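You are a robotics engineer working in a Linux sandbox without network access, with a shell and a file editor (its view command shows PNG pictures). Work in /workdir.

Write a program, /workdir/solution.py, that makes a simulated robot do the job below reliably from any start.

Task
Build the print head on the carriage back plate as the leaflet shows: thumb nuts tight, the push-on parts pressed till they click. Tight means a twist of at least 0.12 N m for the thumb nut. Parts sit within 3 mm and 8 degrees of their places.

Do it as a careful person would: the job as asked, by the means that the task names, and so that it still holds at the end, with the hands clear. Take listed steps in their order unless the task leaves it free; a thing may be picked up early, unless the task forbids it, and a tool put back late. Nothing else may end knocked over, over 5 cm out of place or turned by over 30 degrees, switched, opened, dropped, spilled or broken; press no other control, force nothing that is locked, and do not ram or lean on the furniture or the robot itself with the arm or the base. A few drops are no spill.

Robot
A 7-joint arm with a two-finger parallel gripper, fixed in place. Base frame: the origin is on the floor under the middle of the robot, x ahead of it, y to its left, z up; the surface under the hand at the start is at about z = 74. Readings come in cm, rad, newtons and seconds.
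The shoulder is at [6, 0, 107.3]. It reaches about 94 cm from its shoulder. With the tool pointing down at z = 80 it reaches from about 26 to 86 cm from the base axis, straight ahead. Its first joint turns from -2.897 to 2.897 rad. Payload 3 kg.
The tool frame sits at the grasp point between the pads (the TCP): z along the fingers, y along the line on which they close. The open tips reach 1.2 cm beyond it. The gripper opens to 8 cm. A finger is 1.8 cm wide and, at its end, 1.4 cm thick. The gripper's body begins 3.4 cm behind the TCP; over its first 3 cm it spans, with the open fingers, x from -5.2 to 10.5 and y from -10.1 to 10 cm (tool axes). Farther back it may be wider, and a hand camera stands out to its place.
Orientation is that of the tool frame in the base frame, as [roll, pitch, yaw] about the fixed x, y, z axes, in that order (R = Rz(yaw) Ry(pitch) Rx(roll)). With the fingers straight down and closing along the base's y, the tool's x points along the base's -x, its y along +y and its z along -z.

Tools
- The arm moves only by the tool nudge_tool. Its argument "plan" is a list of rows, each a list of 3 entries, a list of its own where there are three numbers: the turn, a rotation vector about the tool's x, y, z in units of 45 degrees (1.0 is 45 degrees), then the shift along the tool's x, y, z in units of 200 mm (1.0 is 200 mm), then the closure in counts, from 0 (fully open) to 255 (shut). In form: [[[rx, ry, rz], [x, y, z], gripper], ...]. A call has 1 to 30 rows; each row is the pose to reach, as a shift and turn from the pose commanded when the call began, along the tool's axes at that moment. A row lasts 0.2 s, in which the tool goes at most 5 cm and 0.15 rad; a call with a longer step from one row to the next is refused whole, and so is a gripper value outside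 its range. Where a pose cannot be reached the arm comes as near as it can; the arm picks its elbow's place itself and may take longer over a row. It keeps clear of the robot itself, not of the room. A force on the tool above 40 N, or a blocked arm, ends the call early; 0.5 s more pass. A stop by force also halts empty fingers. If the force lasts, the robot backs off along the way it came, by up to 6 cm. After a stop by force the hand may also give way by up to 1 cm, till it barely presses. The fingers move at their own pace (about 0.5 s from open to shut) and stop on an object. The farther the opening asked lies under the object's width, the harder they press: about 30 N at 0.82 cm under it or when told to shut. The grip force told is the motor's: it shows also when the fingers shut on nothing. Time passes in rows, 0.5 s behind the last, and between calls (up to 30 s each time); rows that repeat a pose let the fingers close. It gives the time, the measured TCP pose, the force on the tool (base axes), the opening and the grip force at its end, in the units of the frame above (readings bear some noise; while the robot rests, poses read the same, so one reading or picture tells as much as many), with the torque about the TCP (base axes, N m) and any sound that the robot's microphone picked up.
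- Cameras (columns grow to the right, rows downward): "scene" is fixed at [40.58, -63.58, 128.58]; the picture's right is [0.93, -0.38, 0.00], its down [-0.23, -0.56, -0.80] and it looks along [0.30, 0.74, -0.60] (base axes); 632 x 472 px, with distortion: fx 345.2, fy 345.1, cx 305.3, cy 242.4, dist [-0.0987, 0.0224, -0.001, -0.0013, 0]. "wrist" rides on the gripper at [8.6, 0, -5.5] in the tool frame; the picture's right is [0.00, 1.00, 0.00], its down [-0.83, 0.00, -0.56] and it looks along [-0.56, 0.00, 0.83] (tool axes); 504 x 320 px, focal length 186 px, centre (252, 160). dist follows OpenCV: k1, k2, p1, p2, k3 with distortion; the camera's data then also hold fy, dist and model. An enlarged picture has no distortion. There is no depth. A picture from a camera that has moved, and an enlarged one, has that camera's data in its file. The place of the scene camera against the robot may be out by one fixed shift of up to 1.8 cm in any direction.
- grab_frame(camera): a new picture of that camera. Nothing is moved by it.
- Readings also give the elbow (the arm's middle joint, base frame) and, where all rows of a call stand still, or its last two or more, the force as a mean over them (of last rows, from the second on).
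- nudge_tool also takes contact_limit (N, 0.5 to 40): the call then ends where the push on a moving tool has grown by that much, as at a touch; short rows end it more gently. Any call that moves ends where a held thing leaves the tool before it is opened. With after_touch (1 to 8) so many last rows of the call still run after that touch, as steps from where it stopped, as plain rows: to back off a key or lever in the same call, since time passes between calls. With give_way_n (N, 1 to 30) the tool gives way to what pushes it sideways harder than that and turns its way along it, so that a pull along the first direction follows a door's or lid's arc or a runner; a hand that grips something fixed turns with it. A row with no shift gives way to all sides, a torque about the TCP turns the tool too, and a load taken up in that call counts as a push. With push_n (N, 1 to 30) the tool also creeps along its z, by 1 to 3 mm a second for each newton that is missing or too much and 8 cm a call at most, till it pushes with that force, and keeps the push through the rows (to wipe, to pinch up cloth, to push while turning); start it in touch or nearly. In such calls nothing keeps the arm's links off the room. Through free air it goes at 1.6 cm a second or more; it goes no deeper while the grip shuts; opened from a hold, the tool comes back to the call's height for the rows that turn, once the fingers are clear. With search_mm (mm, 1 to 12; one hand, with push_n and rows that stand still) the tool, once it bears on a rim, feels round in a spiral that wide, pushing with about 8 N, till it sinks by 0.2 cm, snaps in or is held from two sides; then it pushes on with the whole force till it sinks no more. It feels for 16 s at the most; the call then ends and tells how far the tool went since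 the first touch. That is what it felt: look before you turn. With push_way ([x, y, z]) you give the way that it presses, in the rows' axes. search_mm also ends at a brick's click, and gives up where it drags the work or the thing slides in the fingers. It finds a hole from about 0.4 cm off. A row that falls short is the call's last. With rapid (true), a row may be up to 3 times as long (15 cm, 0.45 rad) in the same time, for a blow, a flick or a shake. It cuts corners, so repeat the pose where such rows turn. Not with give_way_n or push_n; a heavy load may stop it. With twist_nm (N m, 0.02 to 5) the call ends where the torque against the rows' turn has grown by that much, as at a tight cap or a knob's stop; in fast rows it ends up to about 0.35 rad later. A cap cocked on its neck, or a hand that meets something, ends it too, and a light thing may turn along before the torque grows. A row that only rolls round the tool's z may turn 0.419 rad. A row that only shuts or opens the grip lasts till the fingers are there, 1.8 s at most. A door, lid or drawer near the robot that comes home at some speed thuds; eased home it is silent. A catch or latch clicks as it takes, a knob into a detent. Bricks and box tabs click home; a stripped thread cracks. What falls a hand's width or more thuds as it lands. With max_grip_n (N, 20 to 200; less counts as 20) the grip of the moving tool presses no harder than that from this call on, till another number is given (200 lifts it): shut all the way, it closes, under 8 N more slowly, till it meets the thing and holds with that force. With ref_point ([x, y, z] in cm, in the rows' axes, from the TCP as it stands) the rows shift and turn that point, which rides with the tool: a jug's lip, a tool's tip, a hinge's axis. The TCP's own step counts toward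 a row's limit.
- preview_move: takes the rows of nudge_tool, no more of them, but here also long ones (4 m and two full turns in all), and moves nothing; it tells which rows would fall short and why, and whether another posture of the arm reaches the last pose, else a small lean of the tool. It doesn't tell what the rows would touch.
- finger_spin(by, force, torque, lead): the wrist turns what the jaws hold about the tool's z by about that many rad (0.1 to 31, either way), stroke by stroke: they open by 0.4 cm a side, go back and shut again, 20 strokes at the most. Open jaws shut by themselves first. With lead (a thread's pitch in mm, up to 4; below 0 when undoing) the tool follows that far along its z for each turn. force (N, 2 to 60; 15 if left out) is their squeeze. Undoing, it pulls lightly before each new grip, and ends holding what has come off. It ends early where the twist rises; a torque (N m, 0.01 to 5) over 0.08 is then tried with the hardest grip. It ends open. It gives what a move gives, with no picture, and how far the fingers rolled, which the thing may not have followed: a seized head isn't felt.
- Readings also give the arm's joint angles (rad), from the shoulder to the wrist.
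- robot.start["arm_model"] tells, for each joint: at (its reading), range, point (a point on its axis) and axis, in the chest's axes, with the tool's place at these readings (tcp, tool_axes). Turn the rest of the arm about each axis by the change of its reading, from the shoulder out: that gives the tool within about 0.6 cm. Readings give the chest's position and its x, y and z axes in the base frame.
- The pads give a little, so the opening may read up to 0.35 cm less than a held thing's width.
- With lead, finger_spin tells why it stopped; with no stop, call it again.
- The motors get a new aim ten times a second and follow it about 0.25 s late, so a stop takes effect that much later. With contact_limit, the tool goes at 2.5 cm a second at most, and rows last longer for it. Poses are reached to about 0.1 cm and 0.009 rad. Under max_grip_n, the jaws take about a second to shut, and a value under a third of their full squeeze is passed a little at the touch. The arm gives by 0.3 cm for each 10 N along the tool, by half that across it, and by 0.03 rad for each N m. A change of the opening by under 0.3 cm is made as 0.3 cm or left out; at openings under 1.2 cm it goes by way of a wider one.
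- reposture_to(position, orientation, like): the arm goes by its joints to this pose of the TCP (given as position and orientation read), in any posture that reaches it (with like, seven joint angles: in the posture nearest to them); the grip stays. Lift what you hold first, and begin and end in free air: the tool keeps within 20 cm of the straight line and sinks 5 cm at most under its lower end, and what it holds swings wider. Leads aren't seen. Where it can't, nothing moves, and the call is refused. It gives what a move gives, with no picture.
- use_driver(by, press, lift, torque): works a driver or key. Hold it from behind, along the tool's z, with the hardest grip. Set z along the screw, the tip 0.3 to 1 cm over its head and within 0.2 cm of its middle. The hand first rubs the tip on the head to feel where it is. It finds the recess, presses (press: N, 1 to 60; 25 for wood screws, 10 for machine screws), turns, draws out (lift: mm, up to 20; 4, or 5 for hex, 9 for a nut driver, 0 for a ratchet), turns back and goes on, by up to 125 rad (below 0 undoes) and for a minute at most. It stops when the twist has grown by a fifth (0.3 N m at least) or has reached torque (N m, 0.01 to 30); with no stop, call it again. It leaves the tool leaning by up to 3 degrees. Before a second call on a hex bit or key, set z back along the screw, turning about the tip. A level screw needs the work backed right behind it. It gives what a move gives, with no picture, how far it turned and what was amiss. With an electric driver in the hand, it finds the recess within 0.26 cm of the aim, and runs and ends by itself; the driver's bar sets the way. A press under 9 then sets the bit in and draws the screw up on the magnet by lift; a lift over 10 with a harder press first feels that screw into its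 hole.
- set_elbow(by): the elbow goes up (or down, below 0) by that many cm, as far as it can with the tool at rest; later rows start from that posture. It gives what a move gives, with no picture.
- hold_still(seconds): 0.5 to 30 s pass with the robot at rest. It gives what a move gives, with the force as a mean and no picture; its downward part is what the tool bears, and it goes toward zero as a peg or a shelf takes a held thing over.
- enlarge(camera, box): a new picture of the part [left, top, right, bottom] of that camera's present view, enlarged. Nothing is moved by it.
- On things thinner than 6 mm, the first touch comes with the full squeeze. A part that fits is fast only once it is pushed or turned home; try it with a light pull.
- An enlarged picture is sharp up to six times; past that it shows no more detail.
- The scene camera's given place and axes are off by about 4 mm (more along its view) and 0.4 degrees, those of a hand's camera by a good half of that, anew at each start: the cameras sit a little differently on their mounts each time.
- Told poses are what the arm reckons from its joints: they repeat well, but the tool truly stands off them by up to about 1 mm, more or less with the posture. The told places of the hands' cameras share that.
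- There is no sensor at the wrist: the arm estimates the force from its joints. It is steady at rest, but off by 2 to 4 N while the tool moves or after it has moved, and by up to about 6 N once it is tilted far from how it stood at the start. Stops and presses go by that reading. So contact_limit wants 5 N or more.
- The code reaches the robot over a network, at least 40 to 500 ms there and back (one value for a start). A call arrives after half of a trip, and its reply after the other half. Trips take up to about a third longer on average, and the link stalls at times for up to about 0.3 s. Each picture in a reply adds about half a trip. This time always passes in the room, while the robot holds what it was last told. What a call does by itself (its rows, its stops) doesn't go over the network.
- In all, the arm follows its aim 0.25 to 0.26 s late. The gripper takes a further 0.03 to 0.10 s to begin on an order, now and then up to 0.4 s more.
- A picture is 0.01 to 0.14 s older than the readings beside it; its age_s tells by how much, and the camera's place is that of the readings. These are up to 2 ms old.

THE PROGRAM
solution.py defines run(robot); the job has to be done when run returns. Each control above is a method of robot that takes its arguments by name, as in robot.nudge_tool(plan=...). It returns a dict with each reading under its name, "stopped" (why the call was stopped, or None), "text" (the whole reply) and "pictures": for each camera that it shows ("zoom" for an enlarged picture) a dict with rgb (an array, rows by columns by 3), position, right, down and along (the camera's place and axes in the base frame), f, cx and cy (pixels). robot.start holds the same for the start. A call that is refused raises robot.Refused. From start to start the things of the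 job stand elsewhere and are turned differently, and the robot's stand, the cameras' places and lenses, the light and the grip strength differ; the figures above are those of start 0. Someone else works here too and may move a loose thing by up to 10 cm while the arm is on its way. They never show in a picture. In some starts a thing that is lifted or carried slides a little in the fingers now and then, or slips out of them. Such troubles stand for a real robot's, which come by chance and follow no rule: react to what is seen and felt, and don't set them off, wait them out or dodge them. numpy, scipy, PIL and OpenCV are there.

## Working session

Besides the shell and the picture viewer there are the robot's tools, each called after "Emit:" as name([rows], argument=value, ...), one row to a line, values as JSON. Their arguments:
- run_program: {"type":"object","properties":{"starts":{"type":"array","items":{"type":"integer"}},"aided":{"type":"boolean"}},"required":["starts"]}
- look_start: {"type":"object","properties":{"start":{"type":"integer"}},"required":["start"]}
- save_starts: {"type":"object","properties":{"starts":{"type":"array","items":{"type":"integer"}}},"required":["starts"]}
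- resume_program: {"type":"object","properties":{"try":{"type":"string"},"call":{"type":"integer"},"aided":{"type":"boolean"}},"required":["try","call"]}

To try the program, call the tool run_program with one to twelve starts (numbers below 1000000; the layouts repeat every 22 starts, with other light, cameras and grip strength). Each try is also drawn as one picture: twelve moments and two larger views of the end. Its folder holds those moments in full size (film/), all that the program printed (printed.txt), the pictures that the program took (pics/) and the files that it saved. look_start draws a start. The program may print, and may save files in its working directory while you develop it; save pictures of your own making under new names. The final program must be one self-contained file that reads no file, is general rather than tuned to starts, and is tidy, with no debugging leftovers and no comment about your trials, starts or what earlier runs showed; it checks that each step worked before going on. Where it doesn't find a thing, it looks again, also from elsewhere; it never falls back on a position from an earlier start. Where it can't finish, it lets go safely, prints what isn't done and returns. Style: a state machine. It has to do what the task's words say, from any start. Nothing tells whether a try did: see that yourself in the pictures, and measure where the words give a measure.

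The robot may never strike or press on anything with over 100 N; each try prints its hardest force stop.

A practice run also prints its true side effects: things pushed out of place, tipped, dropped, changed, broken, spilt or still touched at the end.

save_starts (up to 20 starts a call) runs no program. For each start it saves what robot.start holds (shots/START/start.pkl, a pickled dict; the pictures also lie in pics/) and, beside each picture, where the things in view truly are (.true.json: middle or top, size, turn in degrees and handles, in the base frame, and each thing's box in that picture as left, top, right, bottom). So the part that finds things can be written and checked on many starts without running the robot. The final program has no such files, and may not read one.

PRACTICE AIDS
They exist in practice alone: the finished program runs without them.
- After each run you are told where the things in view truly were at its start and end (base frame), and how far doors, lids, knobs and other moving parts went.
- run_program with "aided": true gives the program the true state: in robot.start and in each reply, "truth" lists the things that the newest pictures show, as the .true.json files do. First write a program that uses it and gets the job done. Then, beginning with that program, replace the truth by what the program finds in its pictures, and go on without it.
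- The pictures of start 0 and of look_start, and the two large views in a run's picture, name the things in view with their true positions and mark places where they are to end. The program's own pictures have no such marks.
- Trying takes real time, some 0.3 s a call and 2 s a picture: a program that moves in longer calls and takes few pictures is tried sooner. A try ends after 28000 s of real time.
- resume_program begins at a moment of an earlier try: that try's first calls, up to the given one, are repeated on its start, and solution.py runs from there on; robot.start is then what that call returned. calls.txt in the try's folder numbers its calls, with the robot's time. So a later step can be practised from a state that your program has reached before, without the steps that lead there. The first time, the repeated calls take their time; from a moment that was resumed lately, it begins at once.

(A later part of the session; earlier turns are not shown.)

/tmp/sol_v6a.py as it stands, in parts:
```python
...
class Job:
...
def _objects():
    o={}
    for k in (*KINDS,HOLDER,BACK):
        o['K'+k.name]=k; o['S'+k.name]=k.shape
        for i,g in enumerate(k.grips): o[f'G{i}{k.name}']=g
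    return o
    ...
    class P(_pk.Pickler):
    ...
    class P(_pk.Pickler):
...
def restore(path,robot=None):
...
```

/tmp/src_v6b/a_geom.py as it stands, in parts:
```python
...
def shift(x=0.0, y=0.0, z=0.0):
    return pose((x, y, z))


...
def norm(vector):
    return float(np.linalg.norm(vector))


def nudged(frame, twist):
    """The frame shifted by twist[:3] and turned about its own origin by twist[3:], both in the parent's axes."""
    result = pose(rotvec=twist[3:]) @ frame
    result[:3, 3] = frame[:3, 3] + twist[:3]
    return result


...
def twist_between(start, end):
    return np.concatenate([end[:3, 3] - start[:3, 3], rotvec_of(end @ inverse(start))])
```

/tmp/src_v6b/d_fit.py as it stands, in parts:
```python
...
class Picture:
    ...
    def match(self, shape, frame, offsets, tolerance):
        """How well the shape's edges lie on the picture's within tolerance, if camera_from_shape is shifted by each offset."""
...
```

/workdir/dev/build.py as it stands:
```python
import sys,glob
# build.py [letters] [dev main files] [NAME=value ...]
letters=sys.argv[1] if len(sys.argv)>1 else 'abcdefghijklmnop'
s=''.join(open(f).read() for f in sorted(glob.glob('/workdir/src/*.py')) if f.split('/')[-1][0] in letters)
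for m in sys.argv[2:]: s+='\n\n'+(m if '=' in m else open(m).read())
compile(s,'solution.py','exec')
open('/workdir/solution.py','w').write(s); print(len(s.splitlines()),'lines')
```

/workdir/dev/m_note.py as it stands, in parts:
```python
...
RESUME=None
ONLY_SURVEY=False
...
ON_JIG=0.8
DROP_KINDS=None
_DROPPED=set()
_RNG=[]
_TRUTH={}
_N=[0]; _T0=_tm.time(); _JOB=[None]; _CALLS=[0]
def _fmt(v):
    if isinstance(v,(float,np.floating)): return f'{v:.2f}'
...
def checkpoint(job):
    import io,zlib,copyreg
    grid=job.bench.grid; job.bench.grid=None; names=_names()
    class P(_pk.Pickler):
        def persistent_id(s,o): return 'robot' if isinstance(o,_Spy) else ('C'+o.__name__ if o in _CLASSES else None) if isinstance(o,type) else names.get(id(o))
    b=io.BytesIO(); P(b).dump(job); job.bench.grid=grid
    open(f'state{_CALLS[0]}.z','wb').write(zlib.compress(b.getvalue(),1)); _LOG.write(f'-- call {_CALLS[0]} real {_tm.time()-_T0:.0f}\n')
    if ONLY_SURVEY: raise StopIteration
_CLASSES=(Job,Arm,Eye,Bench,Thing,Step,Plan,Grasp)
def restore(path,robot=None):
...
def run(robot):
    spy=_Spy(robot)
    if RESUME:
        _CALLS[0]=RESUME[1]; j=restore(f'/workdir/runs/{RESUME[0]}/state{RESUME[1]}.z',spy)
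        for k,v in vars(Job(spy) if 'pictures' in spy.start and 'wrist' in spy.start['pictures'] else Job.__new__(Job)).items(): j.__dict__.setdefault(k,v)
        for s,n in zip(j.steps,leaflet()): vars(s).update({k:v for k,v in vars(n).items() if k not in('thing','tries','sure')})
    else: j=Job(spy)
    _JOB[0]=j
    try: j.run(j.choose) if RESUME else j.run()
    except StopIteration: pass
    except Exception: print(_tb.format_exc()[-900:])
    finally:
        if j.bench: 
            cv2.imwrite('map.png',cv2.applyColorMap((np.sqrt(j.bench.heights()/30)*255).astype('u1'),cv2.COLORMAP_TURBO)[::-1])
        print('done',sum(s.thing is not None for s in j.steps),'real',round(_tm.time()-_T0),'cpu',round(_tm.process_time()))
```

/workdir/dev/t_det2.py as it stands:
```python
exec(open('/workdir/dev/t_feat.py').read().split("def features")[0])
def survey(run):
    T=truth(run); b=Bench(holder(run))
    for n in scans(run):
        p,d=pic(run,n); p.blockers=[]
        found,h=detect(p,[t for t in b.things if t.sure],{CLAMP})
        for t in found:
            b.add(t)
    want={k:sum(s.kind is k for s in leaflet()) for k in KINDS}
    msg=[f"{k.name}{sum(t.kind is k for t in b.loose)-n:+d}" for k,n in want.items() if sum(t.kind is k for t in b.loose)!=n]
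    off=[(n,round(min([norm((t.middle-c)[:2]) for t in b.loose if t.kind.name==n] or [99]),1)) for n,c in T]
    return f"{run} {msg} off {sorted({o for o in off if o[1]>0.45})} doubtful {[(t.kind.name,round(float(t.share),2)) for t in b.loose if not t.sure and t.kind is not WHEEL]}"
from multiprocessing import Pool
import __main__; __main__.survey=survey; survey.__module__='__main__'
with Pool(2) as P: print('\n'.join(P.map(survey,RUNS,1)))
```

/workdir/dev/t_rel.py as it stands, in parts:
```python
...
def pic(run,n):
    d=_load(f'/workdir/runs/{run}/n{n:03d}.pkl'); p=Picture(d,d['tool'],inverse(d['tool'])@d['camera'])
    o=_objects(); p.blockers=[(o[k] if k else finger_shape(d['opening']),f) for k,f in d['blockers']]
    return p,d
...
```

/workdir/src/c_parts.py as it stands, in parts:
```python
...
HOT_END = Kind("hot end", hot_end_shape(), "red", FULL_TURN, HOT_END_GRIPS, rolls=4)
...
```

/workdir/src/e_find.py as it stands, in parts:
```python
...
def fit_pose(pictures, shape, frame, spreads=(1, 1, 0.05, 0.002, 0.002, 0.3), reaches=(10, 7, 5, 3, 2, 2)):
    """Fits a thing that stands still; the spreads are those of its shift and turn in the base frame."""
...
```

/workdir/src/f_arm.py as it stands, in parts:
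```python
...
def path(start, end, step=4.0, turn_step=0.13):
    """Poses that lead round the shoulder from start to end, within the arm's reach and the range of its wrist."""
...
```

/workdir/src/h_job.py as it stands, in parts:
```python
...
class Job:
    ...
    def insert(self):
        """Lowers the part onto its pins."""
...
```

```bash
cd /workdir; cat > /tmp/t.py <<'EOF'
__name__='x'
exec(open('/workdir/dev/t_rel.py').read())
import collections
for run in ('021_start9','020_start8'):
    f=sorted(glob.glob(f'/workdir/runs/{run}/state*.z'),key=lambda f:int(f.split('state')[1][:-2]))[0]
    job=restore(f); print(run,collections.Counter(t.kind.name for t in job.bench.loose))
EOF
python3 /tmp/t.py; OMP_NUM_THREADS=1 python3 dev/t_det2.py; grep -n -E "^-- call|approach (hot|clamp)" runs/027_start0/log.txt | tail -12; grep -B1 -E "approach hot" runs/021_start9/log.txt runs/024_start14/log.txt runs/027_start3/log.txt | cut -c1-120
```

```text
021_start9 Counter({'spacer': 7, 'wheel': 4, 'thumb nut': 4, 'hot end': 1, 'front plate': 1, 'yellow duct': 1, 'fan': 1, 'guard': 1, 'shroud': 1, 'clamp': 1, 'green duct': 1})
020_start8 Counter({'spacer': 5, 'thumb nut': 4, 'wheel': 3, 'guard': 1, 'front plate': 1, 'hot end': 1, 'fan': 1, 'clamp': 1, 'yellow duct': 1, 'shroud': 1, 'green duct': 1})
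017_start0 ['fan-1'] off [('fan', 99)] doubtful []
017_start1 ['shroud-1'] off [('shroud', 99)] doubtful []
017_start3 ['clamp-1'] off [('clamp', 99)] doubtful []
017_start4 [] off [] doubtful []
017_start6 [] off [] doubtful []
017_start9 [] off [('clamp', 0.6)] doubtful [('clamp', 0.62)]
020_start10 ['shroud-1'] off [('clamp', 0.5)] doubtful [('clamp', 0.62), ('hot end', 0.58)]
020_start11 [] off [] doubtful []
020_start2 [] off [('clamp', 2.2)] doubtful [('clamp', 0.57)]
020_start5 [] off [] doubtful []
020_start7 [] off [] doubtful []
020_start8 ['shroud-1'] off [] doubtful []
021_start10 ['shroud-1'] off [] doubtful [('clamp', 0.62), ('hot end', 0.6)]
021_start12 [] off [('clamp', 0.5)] doubtful [('clamp', 0.59)]
021_start13 ['hot end-1', 'shroud-1', 'spacer+1'] off [('hot end', 99), ('shroud', 99)] doubtful [('spacer', 0.58)]
021_start14 [] off [] doubtful []
021_start5 [] off [] doubtful []
021_start9 [] off [('clamp', 0.6)] doubtful [('clamp', 0.6)]
022_start15 ['shroud-1'] off [('shroud', 99)] doubtful []
022_start16 ['clamp-1'] off [('clamp', 99)] doubtful []
022_start17 [] off [] doubtful []
022_start18 [] off [] doubtful [('hot end', 0.56), ('clamp', 0.6)]
022_start19 [] off [] doubtful []
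310:-- call 661 real 1170
312:-- call 687 real 1196
314:-- call 705 real 1213
316:-- call 716 real 1223
318:-- call 718 real 1225
320:-- call 726 real 1234
322:-- call 744 real 1253
324:-- call 769 real 1277
326:-- call 795 real 1302
328:-- call 807 real 1315
330:-- call 813 real 1322
332:-- call 830 real 1338
runs/021_start9/log.txt--- call 391 real 1541
runs/021_start9/log.txt:794 approach hot end [20.28 50.33 75.08] seat [-.00 -.00 1.00] 2.09 0.00 0 1.40
--
runs/024_start14/log.txt--- call 367 real 1333
runs/024_start14/log.txt:708 approach hot end [53.66 -5.89 75.08] shift [.00 -.00 1.00] 0.69 -0.28 0 1.00
--
runs/024_start14/log.txt--- call 380 real 1343
runs/024_start14/log.txt:724 approach hot end [54.32 -.47 75.08] seat [-.00 -.00 1.00] -0.01 0.00 0 1.40
--
runs/024_start14/log.txt--- call 423 real 1429
runs/024_start14/log.txt:785 approach hot end [61.25 21.61 79.64] shift [.01 .15 .99] -0.02 -0.49 0 1.00
--
runs/024_start14/log.txt--- call 435 real 1453
runs/024_start14/log.txt:817 approach hot end [48.39 30.23 75.08] seat [-.00 -.00 1.00] 0.36 0.00 0 1.40
--
runs/027_start3/log.txt--- call 239 real 496
runs/027_start3/log.txt:320 approach hot end [36.40 30.40 75.08] seat [.00 .00 1.00] 1.10 0.00 0 1.40
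--
runs/027_start3/log.txt--- call 265 real 552
runs/027_start3/log.txt:358 approach hot end [38.04 44.38 77.05] shift [.01 .60 .80] 1.28 -0.63 0 1.00
--
runs/027_start3/log.txt--- call 278 real 581
runs/027_start3/log.txt:389 approach hot end [27.05 48.40 75.08] seat [.00 .00 1.00] 0.91 0.00 0 1.40
--
runs/027_start3/log.txt--- call 445 real 1098
runs/027_start3/log.txt:817 approach hot end [42.17 51.23 79.46] shift [.03 .17 .99] 0.77 -0.14 0 0.40
--
runs/027_start3/log.txt--- call 457 real 1133
runs/027_start3/log.txt:848 approach hot end [26.48 48.37 75.08] seat [.00 -.00 1.00] 1.17 0.00 0 1.40
```

```bash
cd /workdir; python3 - <<'EOF'
import sys; sys.path.insert(0,'/workdir/dev'); from ed import *
p='/workdir/dev/m_note.py'
sub(p,'''DROP_KINDS=None
''','''DROP_KINDS=None
HOT_ERR=0.0
STOP_AT=None
_tos=Job.tool_on_seat
Job.tool_on_seat=lambda s:(shift(*HOT_ERR*s.bench.back.frame[:3,1]) if s.step.kind is HOT_END else np.eye(4))@_tos(s)
''')
sub(p,'''    if ONLY_SURVEY: raise StopIteration
''','''    if ONLY_SURVEY or (STOP_AT and any(s.thing is not None and s.kind.name==STOP_AT for s in job.steps)): raise StopIteration
''')
sub(p,'''        _CALLS[0]=RESUME[1]; j=restore(f'/workdir/runs/{RESUME[0]}/state{RESUME[1]}.z',spy)
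        for k,v in vars(Job(spy) if 'pictures' in spy.start and 'wrist' in spy.start['pictures'] else Job.__new__(Job)).items(): j.__dict__.setdefault(k,v)
''','''        js=[(restore(f'/workdir/runs/{r}/state{c}.z',spy),c) for r,c in (RESUME if isinstance(RESUME,list) else [RESUME])]
        j,_CALLS[0]=min(js,key=lambda jc:norm(np.subtract(jc[0].arm.reply['position'],spy.start['position'])))
        j.__dict__.setdefault('faint',[])
''')
EOF
sed -n '/call 498/,/call 540/p' runs/027_start0/log.txt | cut -c1-170 | head -20; python3 dev/build.py abcdefgh dev/m_note.py "RESUME=[('027_start0',498),('027_start3',278)]" HOT_ERR=0.2 "STOP_AT='green duct'"; grep -B3 "call 498" runs/027_start0/log.txt | cut -c1-150
```

```text
-- call 498 real 1026
756 approach yellow duct [58.47 -1.48 75.10] right [.00 1.00 -.00] -1.08 -0.87 0 1.40
757 back off 2.45 [-.39 .46 4.70 -1.08 -.585 .000] {'out of reach, approached as far as the arm can': 'row 2 (row 2: joint 5, 6 at its end (1 is at the shoulder); short b
776 likely yellow duct []
-- call 519 real 1046
792 likely yellow duct []
-- call 538 real 1062
812 likely yellow duct []
-- call 562 real 1084
833 likely yellow duct []
-- call 587 real 1107
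844 likely yellow duct []
-- call 598 real 1117
860 likely yellow duct []
-- call 617 real 1134
881 likely yellow duct []
-- call 641 real 1155
899 likely yellow duct []
-- call 661 real 1170
922 likely yellow duct []
2415 lines
751 held 0.29 [-.27 .05 -.16 -.001 .024 .001] [.02 .02 .00] #159
751 held 0.30 [1.09 -.01 -1.83 -.001 .367 .001] [.03 .03 .00] #160
754 set down [58.46 -1.46 77.02] False 1.81 -0.16 [1.20 .40 2.10] [.00 1.00 -.00]
-- call 498 real 1026
```

Emit:
resume_program(try="027_start0", call=498, aided=true)

```text
start 0: the program ran to its end; ended at 878 s after 83 calls; force stops 0; side effects: none; picture: runs/031_start0/film.png
truly, at the start (base frame, cm): wheel spacer middle [65.1, 37.4, 74.5], turned 125.0 degrees; carriage wheel middle [71.0, 15.3, 74.5], turned 64.0 degrees; wheel spacer middle [50.1, 25.6, 74.5], turned -38.0 degrees; carriage wheel middle [70.8, 36.2, 74.5], turned -80.0 degrees; carriage wheel middle [63.9, 29.5, 74.5], turned -84.0 degrees; wheel spacer middle [51.2, 7.8, 74.5], turned -139.0 degrees; carriage wheel middle [68.6, 19.9, 74.5], turned -171.0 degrees; carriage front plate middle [61.5, -7.8, 75.4], turned -106.0 degrees; hot end middle [76.7, 2.1, 75.1], turned -21.0 degrees; hot end fan middle [69.0, 4.1, 74.5], turned 12.0 degrees; thumb nut middle [61.0, 35.8, 74.6], turned -86.0 degrees; thumb nut middle [46.1, 27.1, 74.6], turned 101.0 degrees; thumb nut middle [75.8, 12.3, 74.6], turned -102.0 degrees; thumb nut middle [74.1, 42.4, 74.6], turned 163.0 degrees; hot end clamp middle [75.4, 26.8, 74.5], turned 32.0 degrees; fan shroud middle [76.5, 17.4, 76.3], turned -87.0 degrees
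truly, at the end (base frame, cm): carriage wheel middle [58.0, 11.0, 76.5], turned -126.0 degrees; carriage front plate middle [60.5, 16.6, 78.4], turned -90.0 degrees; hot end middle [61.2, 16.7, 79.2], turned 4.0 degrees; hot end fan middle [69.0, 4.1, 74.5], turned 12.0 degrees; thumb nut middle [64.0, 21.2, 79.3], turned 160.0 degrees; thumb nut middle [64.0, 12.0, 79.3], turned -3.0 degrees; thumb nut middle [58.0, 11.0, 79.3], turned 125.0 degrees; thumb nut middle [58.0, 22.2, 79.3], turned 15.0 degrees; hot end clamp middle [63.8, 16.6, 79.4], turned 90.0 degrees; fan shroud middle [76.5, 17.4, 76.3], turned -87.0 degrees; fan guard middle [40.6, 18.2, 74.4], turned -84.0 degrees; yellow air duct middle [57.2, 18.8, 79.2], turned -90.0 degrees; green air duct middle [57.2, 14.5, 79.2], turned -90.0 degrees; carriage back plate middle [61.0, 16.6, 76.7], turned -90.0 degrees; print head leaflet middle [91.9, 16.5, 87.3], turned -90.0 degrees; fan cover middle [61.5, -22.5, 76.9], turned -180.0 degrees
done 17 real 905 cpu 6
```

Emit:
resume_program(try="027_start3", call=278, aided=true)

```text
start 3: the program ran to its end; ended at 2819 s after 1082 calls; force stops 0; side effects: none; picture: runs/032_start3/film.png
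truly, at the start (base frame, cm): carriage wheel middle [25.0, 39.3, 74.5], turned -51.0 degrees; carriage wheel middle [27.3, 56.0, 74.5], turned 80.0 degrees; carriage wheel middle [21.2, 43.5, 74.5], turned -123.0 degrees; carriage wheel middle [30.8, 59.3, 74.5], turned 135.0 degrees; carriage front plate middle [50.2, 27.5, 75.4], turned -60.0 degrees; hot end middle [36.4, 30.5, 75.1], turned -27.0 degrees; hot end fan middle [34.9, 39.4, 74.5], turned -46.0 degrees; thumb nut middle [51.2, 41.5, 74.6], turned -21.0 degrees; thumb nut middle [30.3, 45.8, 74.6], turned 47.0 degrees; thumb nut middle [22.1, 51.6, 74.6], turned -119.0 degrees; hot end clamp middle [39.8, 72.4, 74.5], turned -92.0 degrees; fan shroud middle [56.5, 58.4, 76.3], turned 101.0 degrees; fan guard middle [32.2, 81.6, 74.4], turned 24.0 degrees; yellow air duct middle [72.2, 44.5, 75.1], turned -1.0 degrees; green air duct middle [58.8, 41.8, 75.1], turned 147.0 degrees
truly, at the end (base frame, cm): carriage front plate middle [41.8, 51.0, 78.4], turned -45.0 degrees; hot end middle [42.6, 51.9, 79.7], turned -136.0 degrees; hot end fan middle [34.9, 39.4, 74.5], turned -47.0 degrees; thumb nut middle [47.5, 50.2, 79.3], turned -123.0 degrees; thumb nut middle [36.0, 53.1, 79.3], turned -20.0 degrees; thumb nut middle [41.0, 56.7, 79.3], turned 127.0 degrees; thumb nut middle [44.0, 45.2, 79.3], turned 157.0 degrees; hot end clamp middle [39.8, 72.4, 74.5], turned -92.0 degrees; fan shroud middle [56.5, 58.4, 76.3], turned 101.0 degrees; fan guard middle [32.2, 81.6, 74.4], turned 24.0 degrees; yellow air duct middle [72.2, 44.5, 75.1], turned -1.0 degrees; green air duct middle [58.8, 41.8, 75.1], turned 147.0 degrees; small teal t-shirt middle [-9.8, 91.9, 76.8], its own corners (two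 of the hem, then the upper outer ends) [[-15.6, 88.7, 74.2], [-7.4, 84.5, 74.2], [-3.3, 84.8, 74.1], [-18.8, 94.6, 74.1]], the middle of its top edge [-1.3, 97.4, 74.2], 20% lying open
Stopping: no hot end was found
Not fitted: hot end, clamp, yellow duct, green duct, shroud, fan, guard
done 13 real 3815 cpu 838
```

```bash
cd /workdir; cut -c1-220 runs/031_start0/log.txt | head -40; echo; grep -v scan runs/032_start3/log.txt | cut -c1-200 | head -70; grep -A12 reposture runs/031_start0/replies.txt | head -30
```

```text
-- call 498 real 747
756 approach yellow duct [58.47 -1.48 75.10] shift [.00 1.00 -.00] 0.49 0.00 0 1.40
768 close look 1.00 [.59 .01 -.03 .002 -.001 .043] #0
772 gripped 2.14 29.80 [-.03 -.03 -.03 .001 .006 .003]
775 held 1.00 [-.03 -.02 -.02 .000 .002 -.001] [.02 .01 .00] #1
778 set down [58.46 -1.46 75.71] False 1.81 -0.05 [-1.60 -.80 3.80] [.01 1.00 -.00]
-- call 513 real 770
780 approach yellow duct [58.99 -1.65 75.10] right [.00 1.00 .00] -0.30 -0.87 0 1.40
782 close look 0.95 [-.10 -.26 -.01 .001 .002 .018] #2
786 gripped 2.16 29.60 [.03 .02 .04 -.000 .000 .003]
792 held 0.97 [-.00 -.01 -.01 .000 .001 -.000] [.02 .01 .00] #3
795 set down [58.46 -1.46 75.57] False 1.79 -0.08 [-2.30 -1.40 4.10] [.97 .25 .00]
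-- call 525 real 789
797 approach yellow duct [59.01 -.65 75.28] right [1.00 .00 -.00] -0.55 -0.87 0 1.40
803 close look 0.94 [-.61 -.49 -.00 .001 .000 .120] #4
807 gripped 2.12 29.70 [.03 .02 -.02 .003 -.001 .001]
812 held 0.91 [-.02 -.02 -.00 -.000 -.000 -.000] [.02 .01 .00] #5
814 set down [58.46 -1.46 76.12] True 1.81 -0.03 [1.40 .30 1.80] [.19 .00 .98]
-- call 537 real 807
816 approach yellow duct [58.87 -2.29 75.10] seat [.00 .00 1.00] -1.08 0.00 0 1.40
818 close look 0.90 [-.08 .17 -.03 -.000 -.000 .000] #6
822 gripped 2.18 29.80 [.04 -.01 -.01 -.004 -.000 -.005]
828 held 0.88 [-.02 -.00 -.02 .000 .001 .001] [.02 .01 .00] #7
828 base front plate 0.85 [136.00] [-.13 .01 -.00 -.000 -.000 -.001] #8
829 over [-.04 -.03 .08 .003 -.000 .003]
833 lower 0.14 of 0.97 [.00 .08 .14 .001 .002 .005] [-.80 -1.80 1.30]  row 15: touch
834 ! heard: snap
835 press 23 0.03 [.08 .07 .03 .001 -.004 .005] [-.40 -1.50 9.20]  
838 base front plate 0.71 [55.00] [.08 .08 -.02 -.000 -.000 -.002] #9
838 CHECK yellow duct 0.93 [224.00] [-.02 -.08 .09 -.001 .003 .005] #10
-- call 552 real 847
838 approach green duct [82.79 -11.03 75.10] shift [.00 -.00 1.00] 0.01 0.28 0 1.00
842 close look 0.87 [.09 -.09 -.06 -.001 .000 .003] #11
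846 gripped 2.14 30.00 [-.03 -.00 .04 .004 .003 .000]
850 held 0.96 [.03 -.01 -.02 -.001 .002 -.001] [.01 .01 .00] #12
852 set down [64.46 -7.46 76.31] False 1.84 -0.05 [-.10 .40 4.10] [.00 -.00 1.00]
-- call 565 real 863
854 approach green duct [63.98 -7.40 75.10] seat [.00 -.00 1.00] 3.01 0.00 0 1.40
860 close look 0.99 [.05 .06 -.04 .001 .001 .001] #13
864 gripped 2.18 29.60 [.04 -.05 -.04 -.002 .000 -.000]

-- call 278 real 413
392 base front plate 0.90 [639.00] [.04 .02 -.02 -.000 .000 .002] #0
392 approach hot end [27.05 48.40 75.08] seat [.00 .00 1.00] 0.91 0.00 0 1.40
395 close look 0.84 [-.07 -.06 -.00 -.000 .000 .010] #1
399 gripped 2.16 30.60 [-.01 .02 -.00 -.002 -.001 .007]
402 held 0.84 [-.08 .01 -.04 .000 .001 -.009] [.03 .01 .00] #2
403 over [-.00 .01 .01 .003 .003 -.000]
407 lower 0.11 of 1.30 [.04 .04 .11 .010 -.002 .002] [-1.50 2.00 2.20]  row 16: touch
408 base front plate 0.79 [446.00] [.08 .04 -.01 -.000 .000 -.001] #3
408 CHECK hot end 0.83 [785.00] [.16 .15 .54 .100 -.102 .002] #4
414 push touch [.01 .04 .67 .004 .001 -.000]  row 13: touch
421 sway [-.08 -.02 .64 .004 .001 -.000] [-2.40 1.40 4.00]  
423 push 14 [-.05 .02 .62 .004 .001 -.001] [-3.10 .40 6.30]  
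425 base front plate 0.78 [542.00] [-.03 .04 -.01 -.000 .000 -.003] #5
425 CHECK hot end 0.73 [806.00] [.19 .19 .45 .105 -.105 .001] #6
430 push touch [-.01 .01 .67 .004 .001 -.002]  row 14: touch
437 sway [-.04 -.03 .64 .005 .000 -.002] [-3.30 .30 5.30]  
440 push 14 [.02 .04 .62 .006 -.001 -.002] [-3.60 -.30 7.10]  
441 base front plate 0.81 [544.00] [.01 .01 -.02 -.000 .000 .001] #7
441 CHECK hot end 0.72 [808.00] [.14 .15 .49 .103 -.106 -.000] #8
447 push touch [-.04 .03 .66 -.001 -.004 -.001]  row 13: touch
454 sway [-.02 .00 .64 .000 -.005 -.001] [-1.50 1.20 4.00]  
456 push 14 [.00 .03 .61 .002 -.005 -.000] [-2.80 .30 7.30]  
458 base front plate 0.80 [542.00] [.01 .01 -.02 -.000 .000 -.000] #9
458 CHECK hot end 0.71 [816.00] [.20 .20 .52 .103 -.103 .000] #10
468 gone spacer [45.97 56.99 74.60] 0.01
468 gone spacer [48.33 55.85 74.60] 0.00
468 likely hot end [40.50 49.70 80.00]
479 examine hot end [40.45 49.74 80.00] 0.61 0.80 [42.65 51.71 79.55] [.02 .19 .98] 77.79 #14 #15 #16
-- call 334 real 645
507 gone spacer [46.22 57.14 74.60] 0.00
507 likely hot end [40.60 49.70 80.00]
-- call 340 real 661
521 gone spacer [77.93 22.75 74.60] 0.33
521 likely hot end [69.30 21.10 78.50 76.50 28.00 77.90 82.20 13.30 76.10]
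535 examine hot end [69.29 21.08 78.50] 0.20 1.00 [69.56 23.58 78.37] [.04 -.05 1.00] 77.22 #23 #24 #25
556 examine hot end [76.49 27.98 77.90] 0.09 1.00 [76.67 27.88 77.25] [-.05 -.60 .80] 74.34 #26 #27 #28
582 examine hot end [82.19 13.28 76.10] 0.23 0.19 [84.86 13.01 74.09] [.20 -.76 .62] 70.61 #29 #30 #31
-- call 369 real 744
603 likely hot end [40.70 49.40 80.00]
-- call 375 real 758
612 likely hot end [55.80 71.60 78.80 65.70 58.40 78.20]
617 examine hot end [55.80 71.63 78.80] 0.62 0.05 [58.22 73.49 78.58] [.24 -.59 .77] 75.72 #38 #39 #40
630 examine hot end [65.70 58.43 78.20] 0.70 0.00 [69.08 60.89 76.08] [-.00 -.73 .69] 72.71 #41 #42 #43
-- call 393 real 799
650 likely hot end [40.10 49.60 80.30]
-- call 399 real 814
662 likely hot end [63.10 19.20 74.30 59.20 22.20 83.30 70.00 22.20 74.30 72.40 30.60 77.90]
674 examine hot end [63.09 19.22 74.30] 0.16 0.99 [66.80 22.38 72.54] [.03 -.82 .57] 68.84 #50 #51 #52
695 examine hot end [69.99 22.22 74.30] 0.16 1.00 [69.65 23.33 78.16] [.01 -.27 .96] 76.46 #53 #54 #55
717 examine hot end [72.39 30.62 77.90] 0.13 1.00 [76.94 28.57 77.77] [.37 -.78 .50] 74.21 #56 #57 #58
-- call 423 real 896
738 likely hot end [39.40 50.10 79.10]
749 examine hot end [39.42 50.11 79.10] 0.78 0.83 [42.74 51.68 79.71] [.05 .16 .99] 78.02 #62 #63 #64
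-- call 435 real 936
749 approach hot end [42.74 51.68 79.71] shift [.05 .16 .99] 0.78 -0.28 0 0.20
768 close look 0.84 [-.05 .05 .00 .000 .000 -.006] #65
772 gripped 2.14 30.10 [-.03 -.04 -.04 -.003 .006 -.001]
775 held 0.84 [.00 -.02 -.06 -.001 .005 .008] [.05 .02 .00] #66
778 set down [25.77 46.82 75.76] True 1.88 -0.02 [.20 1.60 .90] [.00 .00 1.00]
-- call 447 real 959
782 base front plate 0.90 [640.00] [-.02 -.01 -.03 -.000 .000 .001] #67
782 approach hot end [26.61 48.74 75.08] seat [-.00 -.00 1.00] 1.16 0.00 0 1.40
785 close look 0.84 [.00 .02 .01 .001 -.001 -.003] #68
789 gripped 2.14 29.60 [-.03 .03 -.05 -.002 -.001 -.002]
792 held 0.83 [-.01 -.00 -.01 .000 .002 .004] [.02 .01 .00] #69
793 over [.01 .04 -.00 .001 -.001 -.002]
797 lower 0.13 of 1.30 [.02 .02 .13 .007 -.005 -.003] [.50 2.60 2.50]  row 16: touch
799 base front plate 0.77 [440.00] [.03 -.01 -.01 -.000 .000 -.000] #70
799 CHECK hot end 0.85 [778.00] [.20 .21 .51 .101 -.105 -.005] #71
#501 reposture_to {'position': [51.97750349297891, -1.438461870579873, 112.0], 'orientation': [-3.141592653589793, 2.220446049250313e-16, -2.3878686625436867], 'like': [np.float64(-0.0312760089538932), -0.3, 0, 2.2, 0, 1.1, 0]}
time_s: 765.1
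position: [52.0, -1.47, 112.04]
orientation: [-3.141, 0.002, -2.386]
ft_force: [-0.8, -0.6, 0.6]
wrist_torque: [0.09, -0.02, 0.01]
gripper_width: 3.15
grasp_force: 0.0
joint angles: [0.565, -0.353, -0.539, 2.262, -0.19, 1.19, -0.63]
elbow: [4.69, -5.9, 139.39]
chest position: [0.01, -0.02, 107.29]
chest axes: [[1.0, 0.0, 0.0], [0.0, 1.0, 0.0], [0.0, 0.0, 1.0]]
#502 nudge_tool {'plan': 9}
```

```bash
cd /workdir; cat dev/t_lost.py | head -30; cat > dev/t_hop.py <<'EOF'
__name__='x'
exec(open('/workdir/dev/t_rel.py').read())
import time
def hop(pictures,kind,frame):
    sp=(0.5,0.5,0.5,0.3,0.3,0.3)
    fit=fit_pose(pictures,kind.shape,frame,sp,(2,2))
    sizes=np.array([.3]*3+[min(.5/kind.radius,.3)]*3)
    for k in range(3):
        f0=fit.frame@shift(*kind.middle)
        hops=[fit_pose(pictures,kind.shape,f0@nudged(np.eye(4),t)@shift(*-kind.middle),sp,(7,5,4,3,2,2)) for t in np.vstack([np.diag(sizes),-np.diag(sizes)])]
        best=max(hops,key=lambda f:f.evidence)
        if best.evidence<fit.evidence*1.03+1: break
        fit=best
    return fit,k
cases=[]
for f in sorted(glob.glob('/workdir/runs/0[23][0-9]*/log.txt')):
    run=f.split('/')[-2]
    if run<'024': continue
    for l in open(f):
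        m=re.match(r'\d+ examine ([a-z ]+) \[.*?\] ([\d.]+) ([\d.]+) (\[.*?\]) (\[.*?\]) [\d.]+ (#.*)',l)
        if m and float(m.group(3))>.25 and .45<float(m.group(2))<.8: cases.append((run,m.groups()))
def one(c):
    run,g=c; ps=[pic(run,int(x[1:])) for x in g[5].split()]; k=_objects()['K'+g[0]]; t0=time.time()
    fit,n=hop([p for p,d in ps],k,ps[0][1]['things'][0][1])
    return f"{run} {g[5].split()[0]} {g[0]} {g[1]} paint {g[2]} -> {fit.share:.2f} n{n} {twist_between(ps[0][1]['things'][0][1],fit.frame)} {time.time()-t0:.0f}s"
from multiprocessing import Pool
import __main__; __main__.one=one; one.__module__='__main__'
print(len(cases))
with Pool(2) as P: print('\n'.join(P.map(one,cases[:70],1)))
EOF
OMP_NUM_THREADS=1 python3 dev/t_hop.py
```

```text
# offline: rank of the true place among the candidates, for the searches of aided runs
import sys; args=sys.argv[1:]; sys.argv=sys.argv[:1]
exec(open('/workdir/dev/t_feat.py').read().split("def features")[0])
K={k.name:k for k in KINDS}
def events(run):
    L=open(f'/workdir/runs/{run}/log.txt').read().split('\n')
    for i,l in enumerate(L):
        m=re.match(r'(\d+) likely ([a-z ]+) \[',l)
        if m:
            sc=[x for x in L[max(i-8,0):i] if ' scan ' in x][-3:]
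            call=[int(x.split()[2]) for x in L[i:] if x.startswith('-- call')]
            ex=[]
            for x in L[i+1:]:
                if ' examine ' not in x: break
                ex.append(x)
            if call: yield int(m.group(1)),K[m.group(2)],[int(x.split('#')[1]) for x in sc],np.array([float(v) for v in re.search(r'\[(.*?)\]',sc[0]).group(1).split()]),call[0],ex
def setup(run,kind,ns,call):
    job=restore(f'/workdir/runs/{run}/state{call}.z'); b=job.bench
    b.loose=[t for t in b.loose if not(t.kind is kind and t in job.early and t.merit==math.inf)]
    P=[pic(run,n) for n in ns]
    for t in {tuple(t['centre']) for p,d in P for t in d['truth'] or () if t['name']=='carriage wheel' and kind is not WHEEL}:
        if t[2]<74.6 and all(norm(o.middle-t)>0.8 for o in b.things): b.loose.append(Thing(WHEEL,shift(t[0],t[1],TABLE)))
    T={tuple(t['centre']) for p,d in P for t in d['truth'] or () if NAMES.get(t['name'])==kind.name}
    T=[np.array(t) for t in T if all(norm(o.middle-t)>0.8 for o in b.sure_things if o.kind is kind)]
    for p,_ in P: p.blockers=[]
    return b,[p for p,_ in P],T
if args and args[0]=='rank':
  for run in args[1:]:
    seen=set()
    for t,kind,ns,mid,call,ex in events(run):
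118
024_start10 #46 wheel 0.76 paint 0.54 -> 0.76 n0 [-0.  0. -0.  0.  0.  0.] 0s
025_start11 #22 spacer 0.64 paint 0.47 -> 0.61 n0 [ 0.    0.   -0.02  0.01  0.    0.01] 0s
025_start11 #29 spacer 0.64 paint 0.55 -> 0.71 n0 [ 0.    0.   -0.03  0.01 -0.01 -0.01] 0s
025_start11 #36 spacer 0.61 paint 0.54 -> 0.66 n1 [ 0.    0.04 -0.1  -0.15 -0.17  0.22] 0s
025_start11 #43 spacer 0.59 paint 0.53 -> 0.61 n1 [-0.02 -0.04  0.06  0.04  0.17 -0.25] 0s
025_start11 #65 spacer 0.62 paint 0.50 -> 0.64 n1 [ 0.1  -0.01 -0.07  0.08  0.05  0.06] 1s
025_start11 #72 spacer 0.55 paint 0.55 -> 0.57 n0 [ 0.    0.   -0.01  0.02  0.01  0.  ] 0s
025_start11 #75 spacer 0.51 paint 0.89 -> 1.00 n1 [-0.14 -0.02 -0.48 -0.07  0.07  0.03] 0s
025_start11 #78 spacer 0.72 paint 0.98 -> 0.78 n0 [ 0.14 -0.01 -0.09  0.    0.   -0.  ] 0s
025_start11 #91 spacer 0.60 paint 0.49 -> 0.64 n0 [ 0.01  0.02 -0.05  0.06 -0.04 -0.01] 0s
025_start11 #98 spacer 0.63 paint 0.49 -> 0.70 n1 [ 0.02  0.03 -0.05  0.18 -0.14 -0.21] 0s
025_start11 #105 spacer 0.59 paint 0.51 -> 0.65 n1 [ 0.   -0.01 -0.01  0.01 -0.17  0.26] 0s
025_start11 #108 spacer 0.58 paint 0.99 -> 0.68 n0 [ 0. -0. -0.  0. -0. -0.] 0s
025_start11 #117 spacer 0.66 paint 0.46 -> 0.64 n0 [ 0.    0.   -0.01  0.02  0.    0.01] 0s
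025_start11 #124 spacer 0.66 paint 0.46 -> 0.64 n0 [ 0.    0.   -0.01  0.02 -0.01 -0.  ] 0s
025_start11 #131 spacer 0.61 paint 0.49 -> 0.71 n1 [-0.03  0.09 -0.15  0.2   0.12  0.36] 0s
025_start11 #138 spacer 0.64 paint 0.50 -> 0.69 n0 [-0.   -0.   -0.01 -0.03  0.01 -0.04] 0s
025_start11 #145 spacer 0.57 paint 0.55 -> 0.68 n1 [-0.02  0.01 -0.03  0.07  0.25 -0.15] 0s
025_start11 #148 spacer 0.57 paint 0.99 -> 0.62 n0 [ 0.01  0.   -0.01  0.01 -0.02 -0.01] 0s
025_start11 #157 spacer 0.62 paint 0.55 -> 0.74 n1 [ 0.02 -0.01 -0.04  0.11  0.2  -0.2 ] 0s
025_start11 #166 spacer 0.59 paint 0.50 -> 0.70 n1 [ 0.09  0.13 -0.28  0.25  0.06  0.1 ] 0s
025_start11 #178 spacer 0.56 paint 0.46 -> 0.86 n2 [-0.15  0.17 -0.26 -0.31  0.28 -0.06] 1s
025_start11 #184 spacer 0.56 paint 0.54 -> 0.53 n0 [ 0.04  0.04  0.01  0.04 -0.05  0.01] 0s
025_start11 #187 spacer 0.60 paint 0.82 -> 0.63 n0 [ 0.01  0.   -0.01 -0.   -0.    0.  ] 0s
025_start11 #194 spacer 0.54 paint 0.49 -> 0.47 n0 [ 0.    0.01 -0.   -0.02  0.01 -0.01] 0s
025_start11 #197 spacer 0.51 paint 0.98 -> 0.82 n2 [-0.48 -0.09 -0.4  -0.03  0.58  0.21] 1s
025_start11 #200 spacer 0.72 paint 0.83 -> 0.72 n0 [ 0.01  0.01 -0.    0.    0.   -0.01] 0s
025_start11 #207 spacer 0.62 paint 0.76 -> 0.63 n0 [ 0.02  0.01 -0.05 -0.02 -0.01  0.01] 0s
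025_start11 #214 spacer 0.65 paint 0.51 -> 0.77 n0 [-0.05 -0.01  0.    0.02 -0.   -0.  ] 0s
025_start11 #221 spacer 0.60 paint 0.47 -> 0.61 n0 [ 0.01  0.01 -0.04  0.06 -0.02  0.02] 0s
025_start11 #228 spacer 0.76 paint 0.60 -> 0.86 n0 [-0.03 -0.01 -0.01 -0.01  0.04  0.03] 0s
025_start11 #235 spacer 0.64 paint 0.45 -> 0.62 n0 [ 0.02  0.03 -0.03  0.07 -0.04 -0.01] 0s
025_start11 #242 spacer 0.57 paint 0.52 -> 0.55 n0 [-0.   -0.   -0.    0.04 -0.03  0.01] 0s
025_start11 #245 spacer 0.62 paint 0.82 -> 0.60 n0 [-0.    0.    0.    0.01  0.01  0.  ] 0s
025_start11 #252 spacer 0.72 paint 0.81 -> 0.77 n1 [ 0.01  0.   -0.01  0.13 -0.27  0.01] 0s
025_start11 #259 spacer 0.59 paint 0.51 -> 0.57 n0 [ 0.01  0.01 -0.03  0.04 -0.04  0.  ] 0s
025_start11 #262 spacer 0.61 paint 0.82 -> 0.71 n2 [-0.33 -0.23 -0.11 -0.03 -0.02 -0.01] 1s
025_start11 #269 spacer 0.66 paint 0.79 -> 0.70 n1 [-0.    0.    0.01  0.11 -0.28 -0.04] 0s
025_start11 #276 spacer 0.52 paint 0.54 -> 0.58 n0 [ 0.01  0.03 -0.04 -0.03  0.09  0.05] 0s
025_start11 #279 spacer 0.77 paint 0.80 -> 0.85 n1 [-0.01  0.    0.02  0.13 -0.27 -0.01] 0s
025_start11 #286 spacer 0.52 paint 0.48 -> 0.50 n0 [-0.01 -0.    0.   -0.02 -0.01  0.  ] 0s
025_start11 #296 spacer 0.56 paint 0.50 -> 0.53 n0 [ 0.01  0.01 -0.03  0.04 -0.02  0.01] 0s
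025_start11 #299 spacer 0.63 paint 0.81 -> 0.66 n1 [ 0.    0.01  0.01  0.12 -0.27  0.01] 0s
025_start11 #306 spacer 0.61 paint 0.43 -> 1.00 n1 [ 0.11  0.24 -0.41  0.01  0.    0.01] 0s
025_start11 #313 spacer 0.58 paint 0.43 -> 0.66 n1 [ 0.    0.02 -0.04 -0.01 -0.21  0.22] 0s
025_start11 #316 spacer 0.50 paint 0.96 -> 0.43 n0 [ 0.   -0.   -0.01 -0.01  0.01  0.01] 0s
025_start11 #325 spacer 0.54 paint 0.86 -> 0.53 n0 [ 0.   -0.01 -0.   -0.   -0.    0.01] 0s
025_start11 #328 spacer 0.69 paint 0.82 -> 0.97 n1 [-0.18  0.01 -0.14  0.06  0.02  0.06] 0s
025_start11 #335 spacer 0.75 paint 0.82 -> 0.75 n0 [-0.   -0.02  0.01 -0.03 -0.01 -0.01] 0s
025_start11 #342 spacer 0.56 paint 0.53 -> 0.58 n0 [ 0.    0.   -0.01  0.01 -0.    0.01] 0s
025_start11 #345 spacer 0.64 paint 0.86 -> 0.82 n2 [ 0.28 -0.16  0.18 -0.33 -0.16  0.19] 1s
025_start11 #352 spacer 0.55 paint 0.79 -> 0.74 n2 [-0.27 -0.47 -0.21 -0.08 -0.04  0.02] 1s
025_start11 #367 spacer 0.58 paint 0.95 -> 0.59 n0 [ 0.05  0.02 -0.02  0.02 -0.04  0.01] 0s
025_start11 #376 spacer 0.65 paint 0.47 -> 0.65 n0 [-0.01  0.03 -0.06  0.05  0.07  0.06] 0s
025_start11 #383 spacer 0.61 paint 0.50 -> 0.58 n0 [ 0.   -0.   -0.01  0.04 -0.01 -0.01] 0s
025_start11 #390 spacer 0.64 paint 0.52 -> 0.74 n2 [ 0.08  0.11 -0.25 -0.11  0.5   0.12] 1s
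025_start11 #397 spacer 0.54 paint 0.49 -> 0.76 n2 [-0.03  0.31 -0.34 -0.11  0.09  0.07] 1s
025_start11 #400 spacer 0.46 paint 0.93 -> 0.60 n1 [-0.09  0.02  0.01 -0.01 -0.09  0.14] 0s
025_start11 #409 spacer 0.65 paint 0.48 -> 0.78 n1 [ 0.06  0.05 -0.12  0.02  0.07  0.12] 0s
025_start11 #416 spacer 0.59 paint 0.45 -> 0.55 n0 [-0.02 -0.01  0.    0.04 -0.05 -0.02] 0s
025_start11 #428 spacer 0.46 paint 0.95 -> 0.42 n0 [ 0.   -0.02  0.02  0.01 -0.    0.  ] 0s
025_start11 #431 spacer 0.69 paint 0.73 -> 0.82 n1 [-0.02 -0.19  0.15 -0.02  0.01  0.  ] 0s
025_start11 #438 spacer 0.49 paint 0.95 -> 0.58 n1 [-0.04 -0.07  0.09 -0.06 -0.23 -0.18] 0s
025_start11 #441 spacer 0.64 paint 0.69 -> 0.76 n1 [-0.12 -0.03  0.11 -0.   -0.    0.  ] 0s
025_start13 #18 spacer 0.65 paint 0.46 -> 0.70 n0 [ 0.01  0.   -0.03  0.03  0.01  0.03] 0s
025_start13 #25 spacer 0.60 paint 0.46 -> 0.76 n2 [ 0.16  0.19 -0.21 -0.31 -0.23  0.46] 1s
025_start13 #32 spacer 0.65 paint 0.48 -> 0.70 n0 [ 0.01 -0.   -0.01 -0.01 -0.01 -0.02] 0s
025_start13 #39 spacer 0.56 paint 0.45 -> 0.75 n2 [ 0.07  0.19 -0.31  0.03  0.18  0.06] 1s
025_start13 #42 spacer 0.60 paint 0.45 -> 0.72 n1 [ 0.08  0.1  -0.14  0.29 -0.07  0.06] 0s
025_start13 #61 spacer 0.70 paint 0.46 -> 0.79 n1 [ 0.03 -0.01 -0.06  0.21 -0.1  -0.27] 0s
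```

```bash
cd /workdir; sed -i "s/if run<'024'/if run<'026'/; s/{fit.share:.2f} n{n}/{fit.share:.2f} {sum(fit.counts)} n{n}/" dev/t_hop.py; OMP_NUM_THREADS=1 python3 dev/t_hop.py; grep -h examine runs/02[67]*/log.txt | awk '{print}' | sed -E 's/\[[^]]*\]//' | awk '{ if ($0 !~ /hot end/) print }' | cut -c1-100 | head -60
```

```text
31
026_start11 #53 wheel 0.72 paint 0.59 -> 0.73 884 n1 [ 0.   0.  -0.  -0.   0.  -0.3] 1s
026_start13 #123 thumb nut 0.75 paint 0.94 -> 0.75 417 n0 [-0.  0. -0.  0.  0. -0.] 0s
026_start19 #50 wheel 0.76 paint 0.66 -> 0.75 882 n0 [ 0.02 -0.03  0.02 -0.01 -0.02 -0.  ] 1s
026_start19 #136 hot end 0.68 paint 0.80 -> 0.68 2312 n1 [ 0.  0.  0.  0. -0. -0.] 5s
027_start1 #62 front plate 0.79 paint 0.99 -> 0.79 2473 n0 [-0. -0.  0.  0.  0.  0.] 2s
027_start1 #86 front plate 0.79 paint 0.99 -> 0.79 2470 n0 [-0. -0.  0. -0.  0. -0.] 2s
027_start1 #92 front plate 0.77 paint 0.98 -> 0.77 2466 n0 [ 0.  0. -0.  0. -0. -0.] 2s
027_start1 #104 front plate 0.77 paint 0.98 -> 0.77 2469 n0 [ 0.  0. -0. -0.  0. -0.] 2s
027_start3 #89 hot end 0.77 paint 0.85 -> 0.77 2321 n0 [-0. -0.  0. -0.  0.  0.] 2s
027_start3 #124 hot end 0.64 paint 0.80 -> 0.82 2526 n1 [ 0.   -0.05  0.25 -0.02  0.03  0.01] 6s
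027_start3 #130 hot end 0.63 paint 0.81 -> 0.82 2536 n1 [-0.   -0.05  0.23 -0.02  0.02  0.01] 6s
027_start3 #136 hot end 0.62 paint 0.81 -> 0.84 2527 n1 [ 0.03 -0.04  0.28  0.01  0.04 -0.  ] 6s
027_start3 #169 hot end 0.65 paint 0.80 -> 0.83 2549 n1 [-0.06 -0.08  0.23 -0.    0.05  0.02] 5s
027_start4 #91 hot end 0.79 paint 0.81 -> 0.79 2366 n0 [ 0. -0. -0. -0. -0. -0.] 1s
027_start7 #132 green duct 0.73 paint 0.86 -> 0.73 689 n0 [-0.    0.01 -0.    0.01  0.    0.  ] 1s
032_start3 #14 hot end 0.61 paint 0.80 -> 0.82 2571 n1 [-0.03 -0.07  0.24 -0.02  0.04  0.  ] 6s
032_start3 #62 hot end 0.78 paint 0.83 -> 0.79 2499 n0 [-0.  0.  0. -0.  0.  0.] 3s
032_start3 #81 hot end 0.62 paint 0.80 -> 0.83 2559 n1 [-0.03 -0.07  0.22 -0.01  0.04  0.01] 6s
032_start3 #126 hot end 0.64 paint 0.81 -> 0.82 2130 n1 [ 0.02 -0.01  0.24 -0.03 -0.04  0.  ] 4s
032_start3 #145 hot end 0.61 paint 0.79 -> 0.83 2556 n1 [ 0.   -0.08  0.23 -0.01  0.03  0.01] 6s
032_start3 #181 hot end 0.65 paint 0.80 -> 0.82 2549 n1 [-0.05 -0.07  0.24 -0.01  0.04  0.01] 5s
032_start3 #200 hot end 0.71 paint 0.84 -> 0.79 2540 n2 [-0.02 -0.    0.04  0.01  0.02  0.01] 9s
032_start3 #219 hot end 0.68 paint 0.83 -> 0.69 2544 n0 [ 0.01 -0.01  0.   -0.   -0.01 -0.  ] 3s
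032_start3 #238 hot end 0.57 paint 0.80 -> 0.81 2544 n1 [ 0.   -0.12  0.23 -0.04  0.01  0.01] 6s
032_start3 #265 hot end 0.55 paint 0.65 -> 0.63 968 n2 [ 0.26  0.79 -0.43  0.27  0.1  -0.13] 2s
032_start3 #280 hot end 0.57 paint 0.80 -> 0.80 2429 n1 [ 0.08  0.02  0.18  0.02  0.01 -0.02] 6s
032_start3 #283 hot end 0.66 paint 0.81 -> 0.76 2508 n1 [-0.01 -0.03  0.08 -0.01  0.01  0.01] 6s
032_start3 #302 hot end 0.61 paint 0.78 -> 0.78 2588 n1 [ 0.03 -0.14  0.23 -0.09 -0.03 -0.01] 6s
032_start3 #329 hot end 0.47 paint 0.31 -> 0.50 814 n0 [ 0.09  0.08 -0.09  0.01 -0.    0.  ] 1s
032_start3 #344 hot end 0.58 paint 0.81 -> 0.72 2142 n2 [ 0.12  0.02  0.17  0.02 -0.01 -0.03] 8s
032_start3 #359 hot end 0.63 paint 0.74 -> 0.64 2536 n1 [-0.02 -0.    0.01  0.01  0.01 -0.01] 6s
222 examine wheel  0.87 0.59 [62.04 45.67 74.41] [-.01 -.01 1.00] 73.89 #50 #51 #52
237 examine wheel  0.72 0.59 [35.30 54.95 74.47] [-.01 .00 1.00] 73.96 #53 #54 #55
463 examine thumb nut  0.85 0.72 [61.13 21.44 78.80] [-.01 .00 1.00] 78.14 #109 #110 #111
542 examine thumb nut  0.75 0.94 [59.65 -1.24 74.71] [.00 .01 1.00] 74.06 #123 #124 #125
247 examine wheel  0.76 0.66 [59.71 15.52 75.42] [-.02 -.01 1.00] 74.90 #50 #51 #52
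356 examine wheel  0.80 0.66 [57.98 14.45 75.43] [.03 .02 1.00] 74.89 #73 #74 #75
118 examine spacer  0.88 0.59 [64.47 22.24 75.48] [-.02 -.01 1.00] 74.97 #28 #29 #30
504 examine clamp  0.90 0.96 [65.34 25.12 74.85] [-.00 -.94 -.33] 73.97 #111 #112 #113
615 examine yellow duct  0.20 0.43 [57.93 10.45 79.43] [-.96 .10 .26] 78.03 #133 #134 #135
631 examine yellow duct  0.22 0.55 [58.21 22.16 79.03] [.87 .26 .43] 77.17 #136 #137 #138
647 examine yellow duct  0.24 0.49 [64.46 21.54 79.05] [.87 -.01 .49] 77.39 #139 #140 #141
674 examine yellow duct  0.90 0.99 [61.94 13.42 79.53] [-.44 .80 .41] 78.09 #145 #146 #147
711 examine yellow duct  0.15 0.52 [58.37 10.72 78.94] [.94 .33 .12] 77.25 #152 #153 #154
727 examine yellow duct  0.85 0.99 [61.78 13.48 79.50] [-.43 .80 .41] 78.06 #155 #156 #157
328 examine front plate  0.79 0.99 [58.47 -6.36 76.43] [-.20 -.03 .98] 73.97 #62 #63 #64
376 examine front plate  0.81 0.98 [58.47 -6.35 76.51] [-.20 -.03 .98] 74.03 #68 #69 #70
424 examine front plate  0.81 0.99 [58.47 -6.35 76.48] [-.20 -.03 .98] 74.01 #74 #75 #76
472 examine front plate  0.80 0.99 [58.45 -6.37 76.48] [-.20 -.03 .98] 74.00 #80 #81 #82
521 examine front plate  0.79 0.99 [58.47 -6.36 76.51] [-.20 -.03 .98] 74.04 #86 #87 #88
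569 examine front plate  0.77 0.98 [58.42 -6.35 76.46] [-.20 -.03 .98] 73.96 #92 #93 #94
618 examine front plate  0.80 0.99 [58.46 -6.36 76.48] [-.20 -.03 .98] 74.02 #98 #99 #100
668 examine front plate  0.77 0.98 [58.44 -6.31 76.54] [-.20 -.04 .98] 74.06 #104 #105 #106
716 examine front plate  0.80 0.99 [58.45 -6.34 76.47] [-.20 -.03 .98] 74.00 #110 #111 #112
989 examine yellow duct  0.20 0.50 [36.04 53.24 79.17] [.83 .19 .53] 77.33 #200 #201 #202
1006 examine yellow duct  0.22 0.46 [44.52 44.97 78.72] [.81 -.10 .58] 76.94 #203 #204 #205
1022 examine yellow duct  0.83 0.96 [43.08 41.27 75.32] [.14 .99 -.00] 74.05 #206 #207 #208
585 examine clamp  0.81 0.90 [64.12 9.55 81.22] [-.02 -.01 1.00] 79.88 #119 #120 #121
718 examine green duct  0.87 0.70 [60.50 7.17 79.14] [-.01 .00 1.00] 78.03 #144 #145 #146
643 examine green duct  0.73 0.86 [39.90 48.61 80.98] [.00 .01 1.00] 79.87 #132 #133 #134
```

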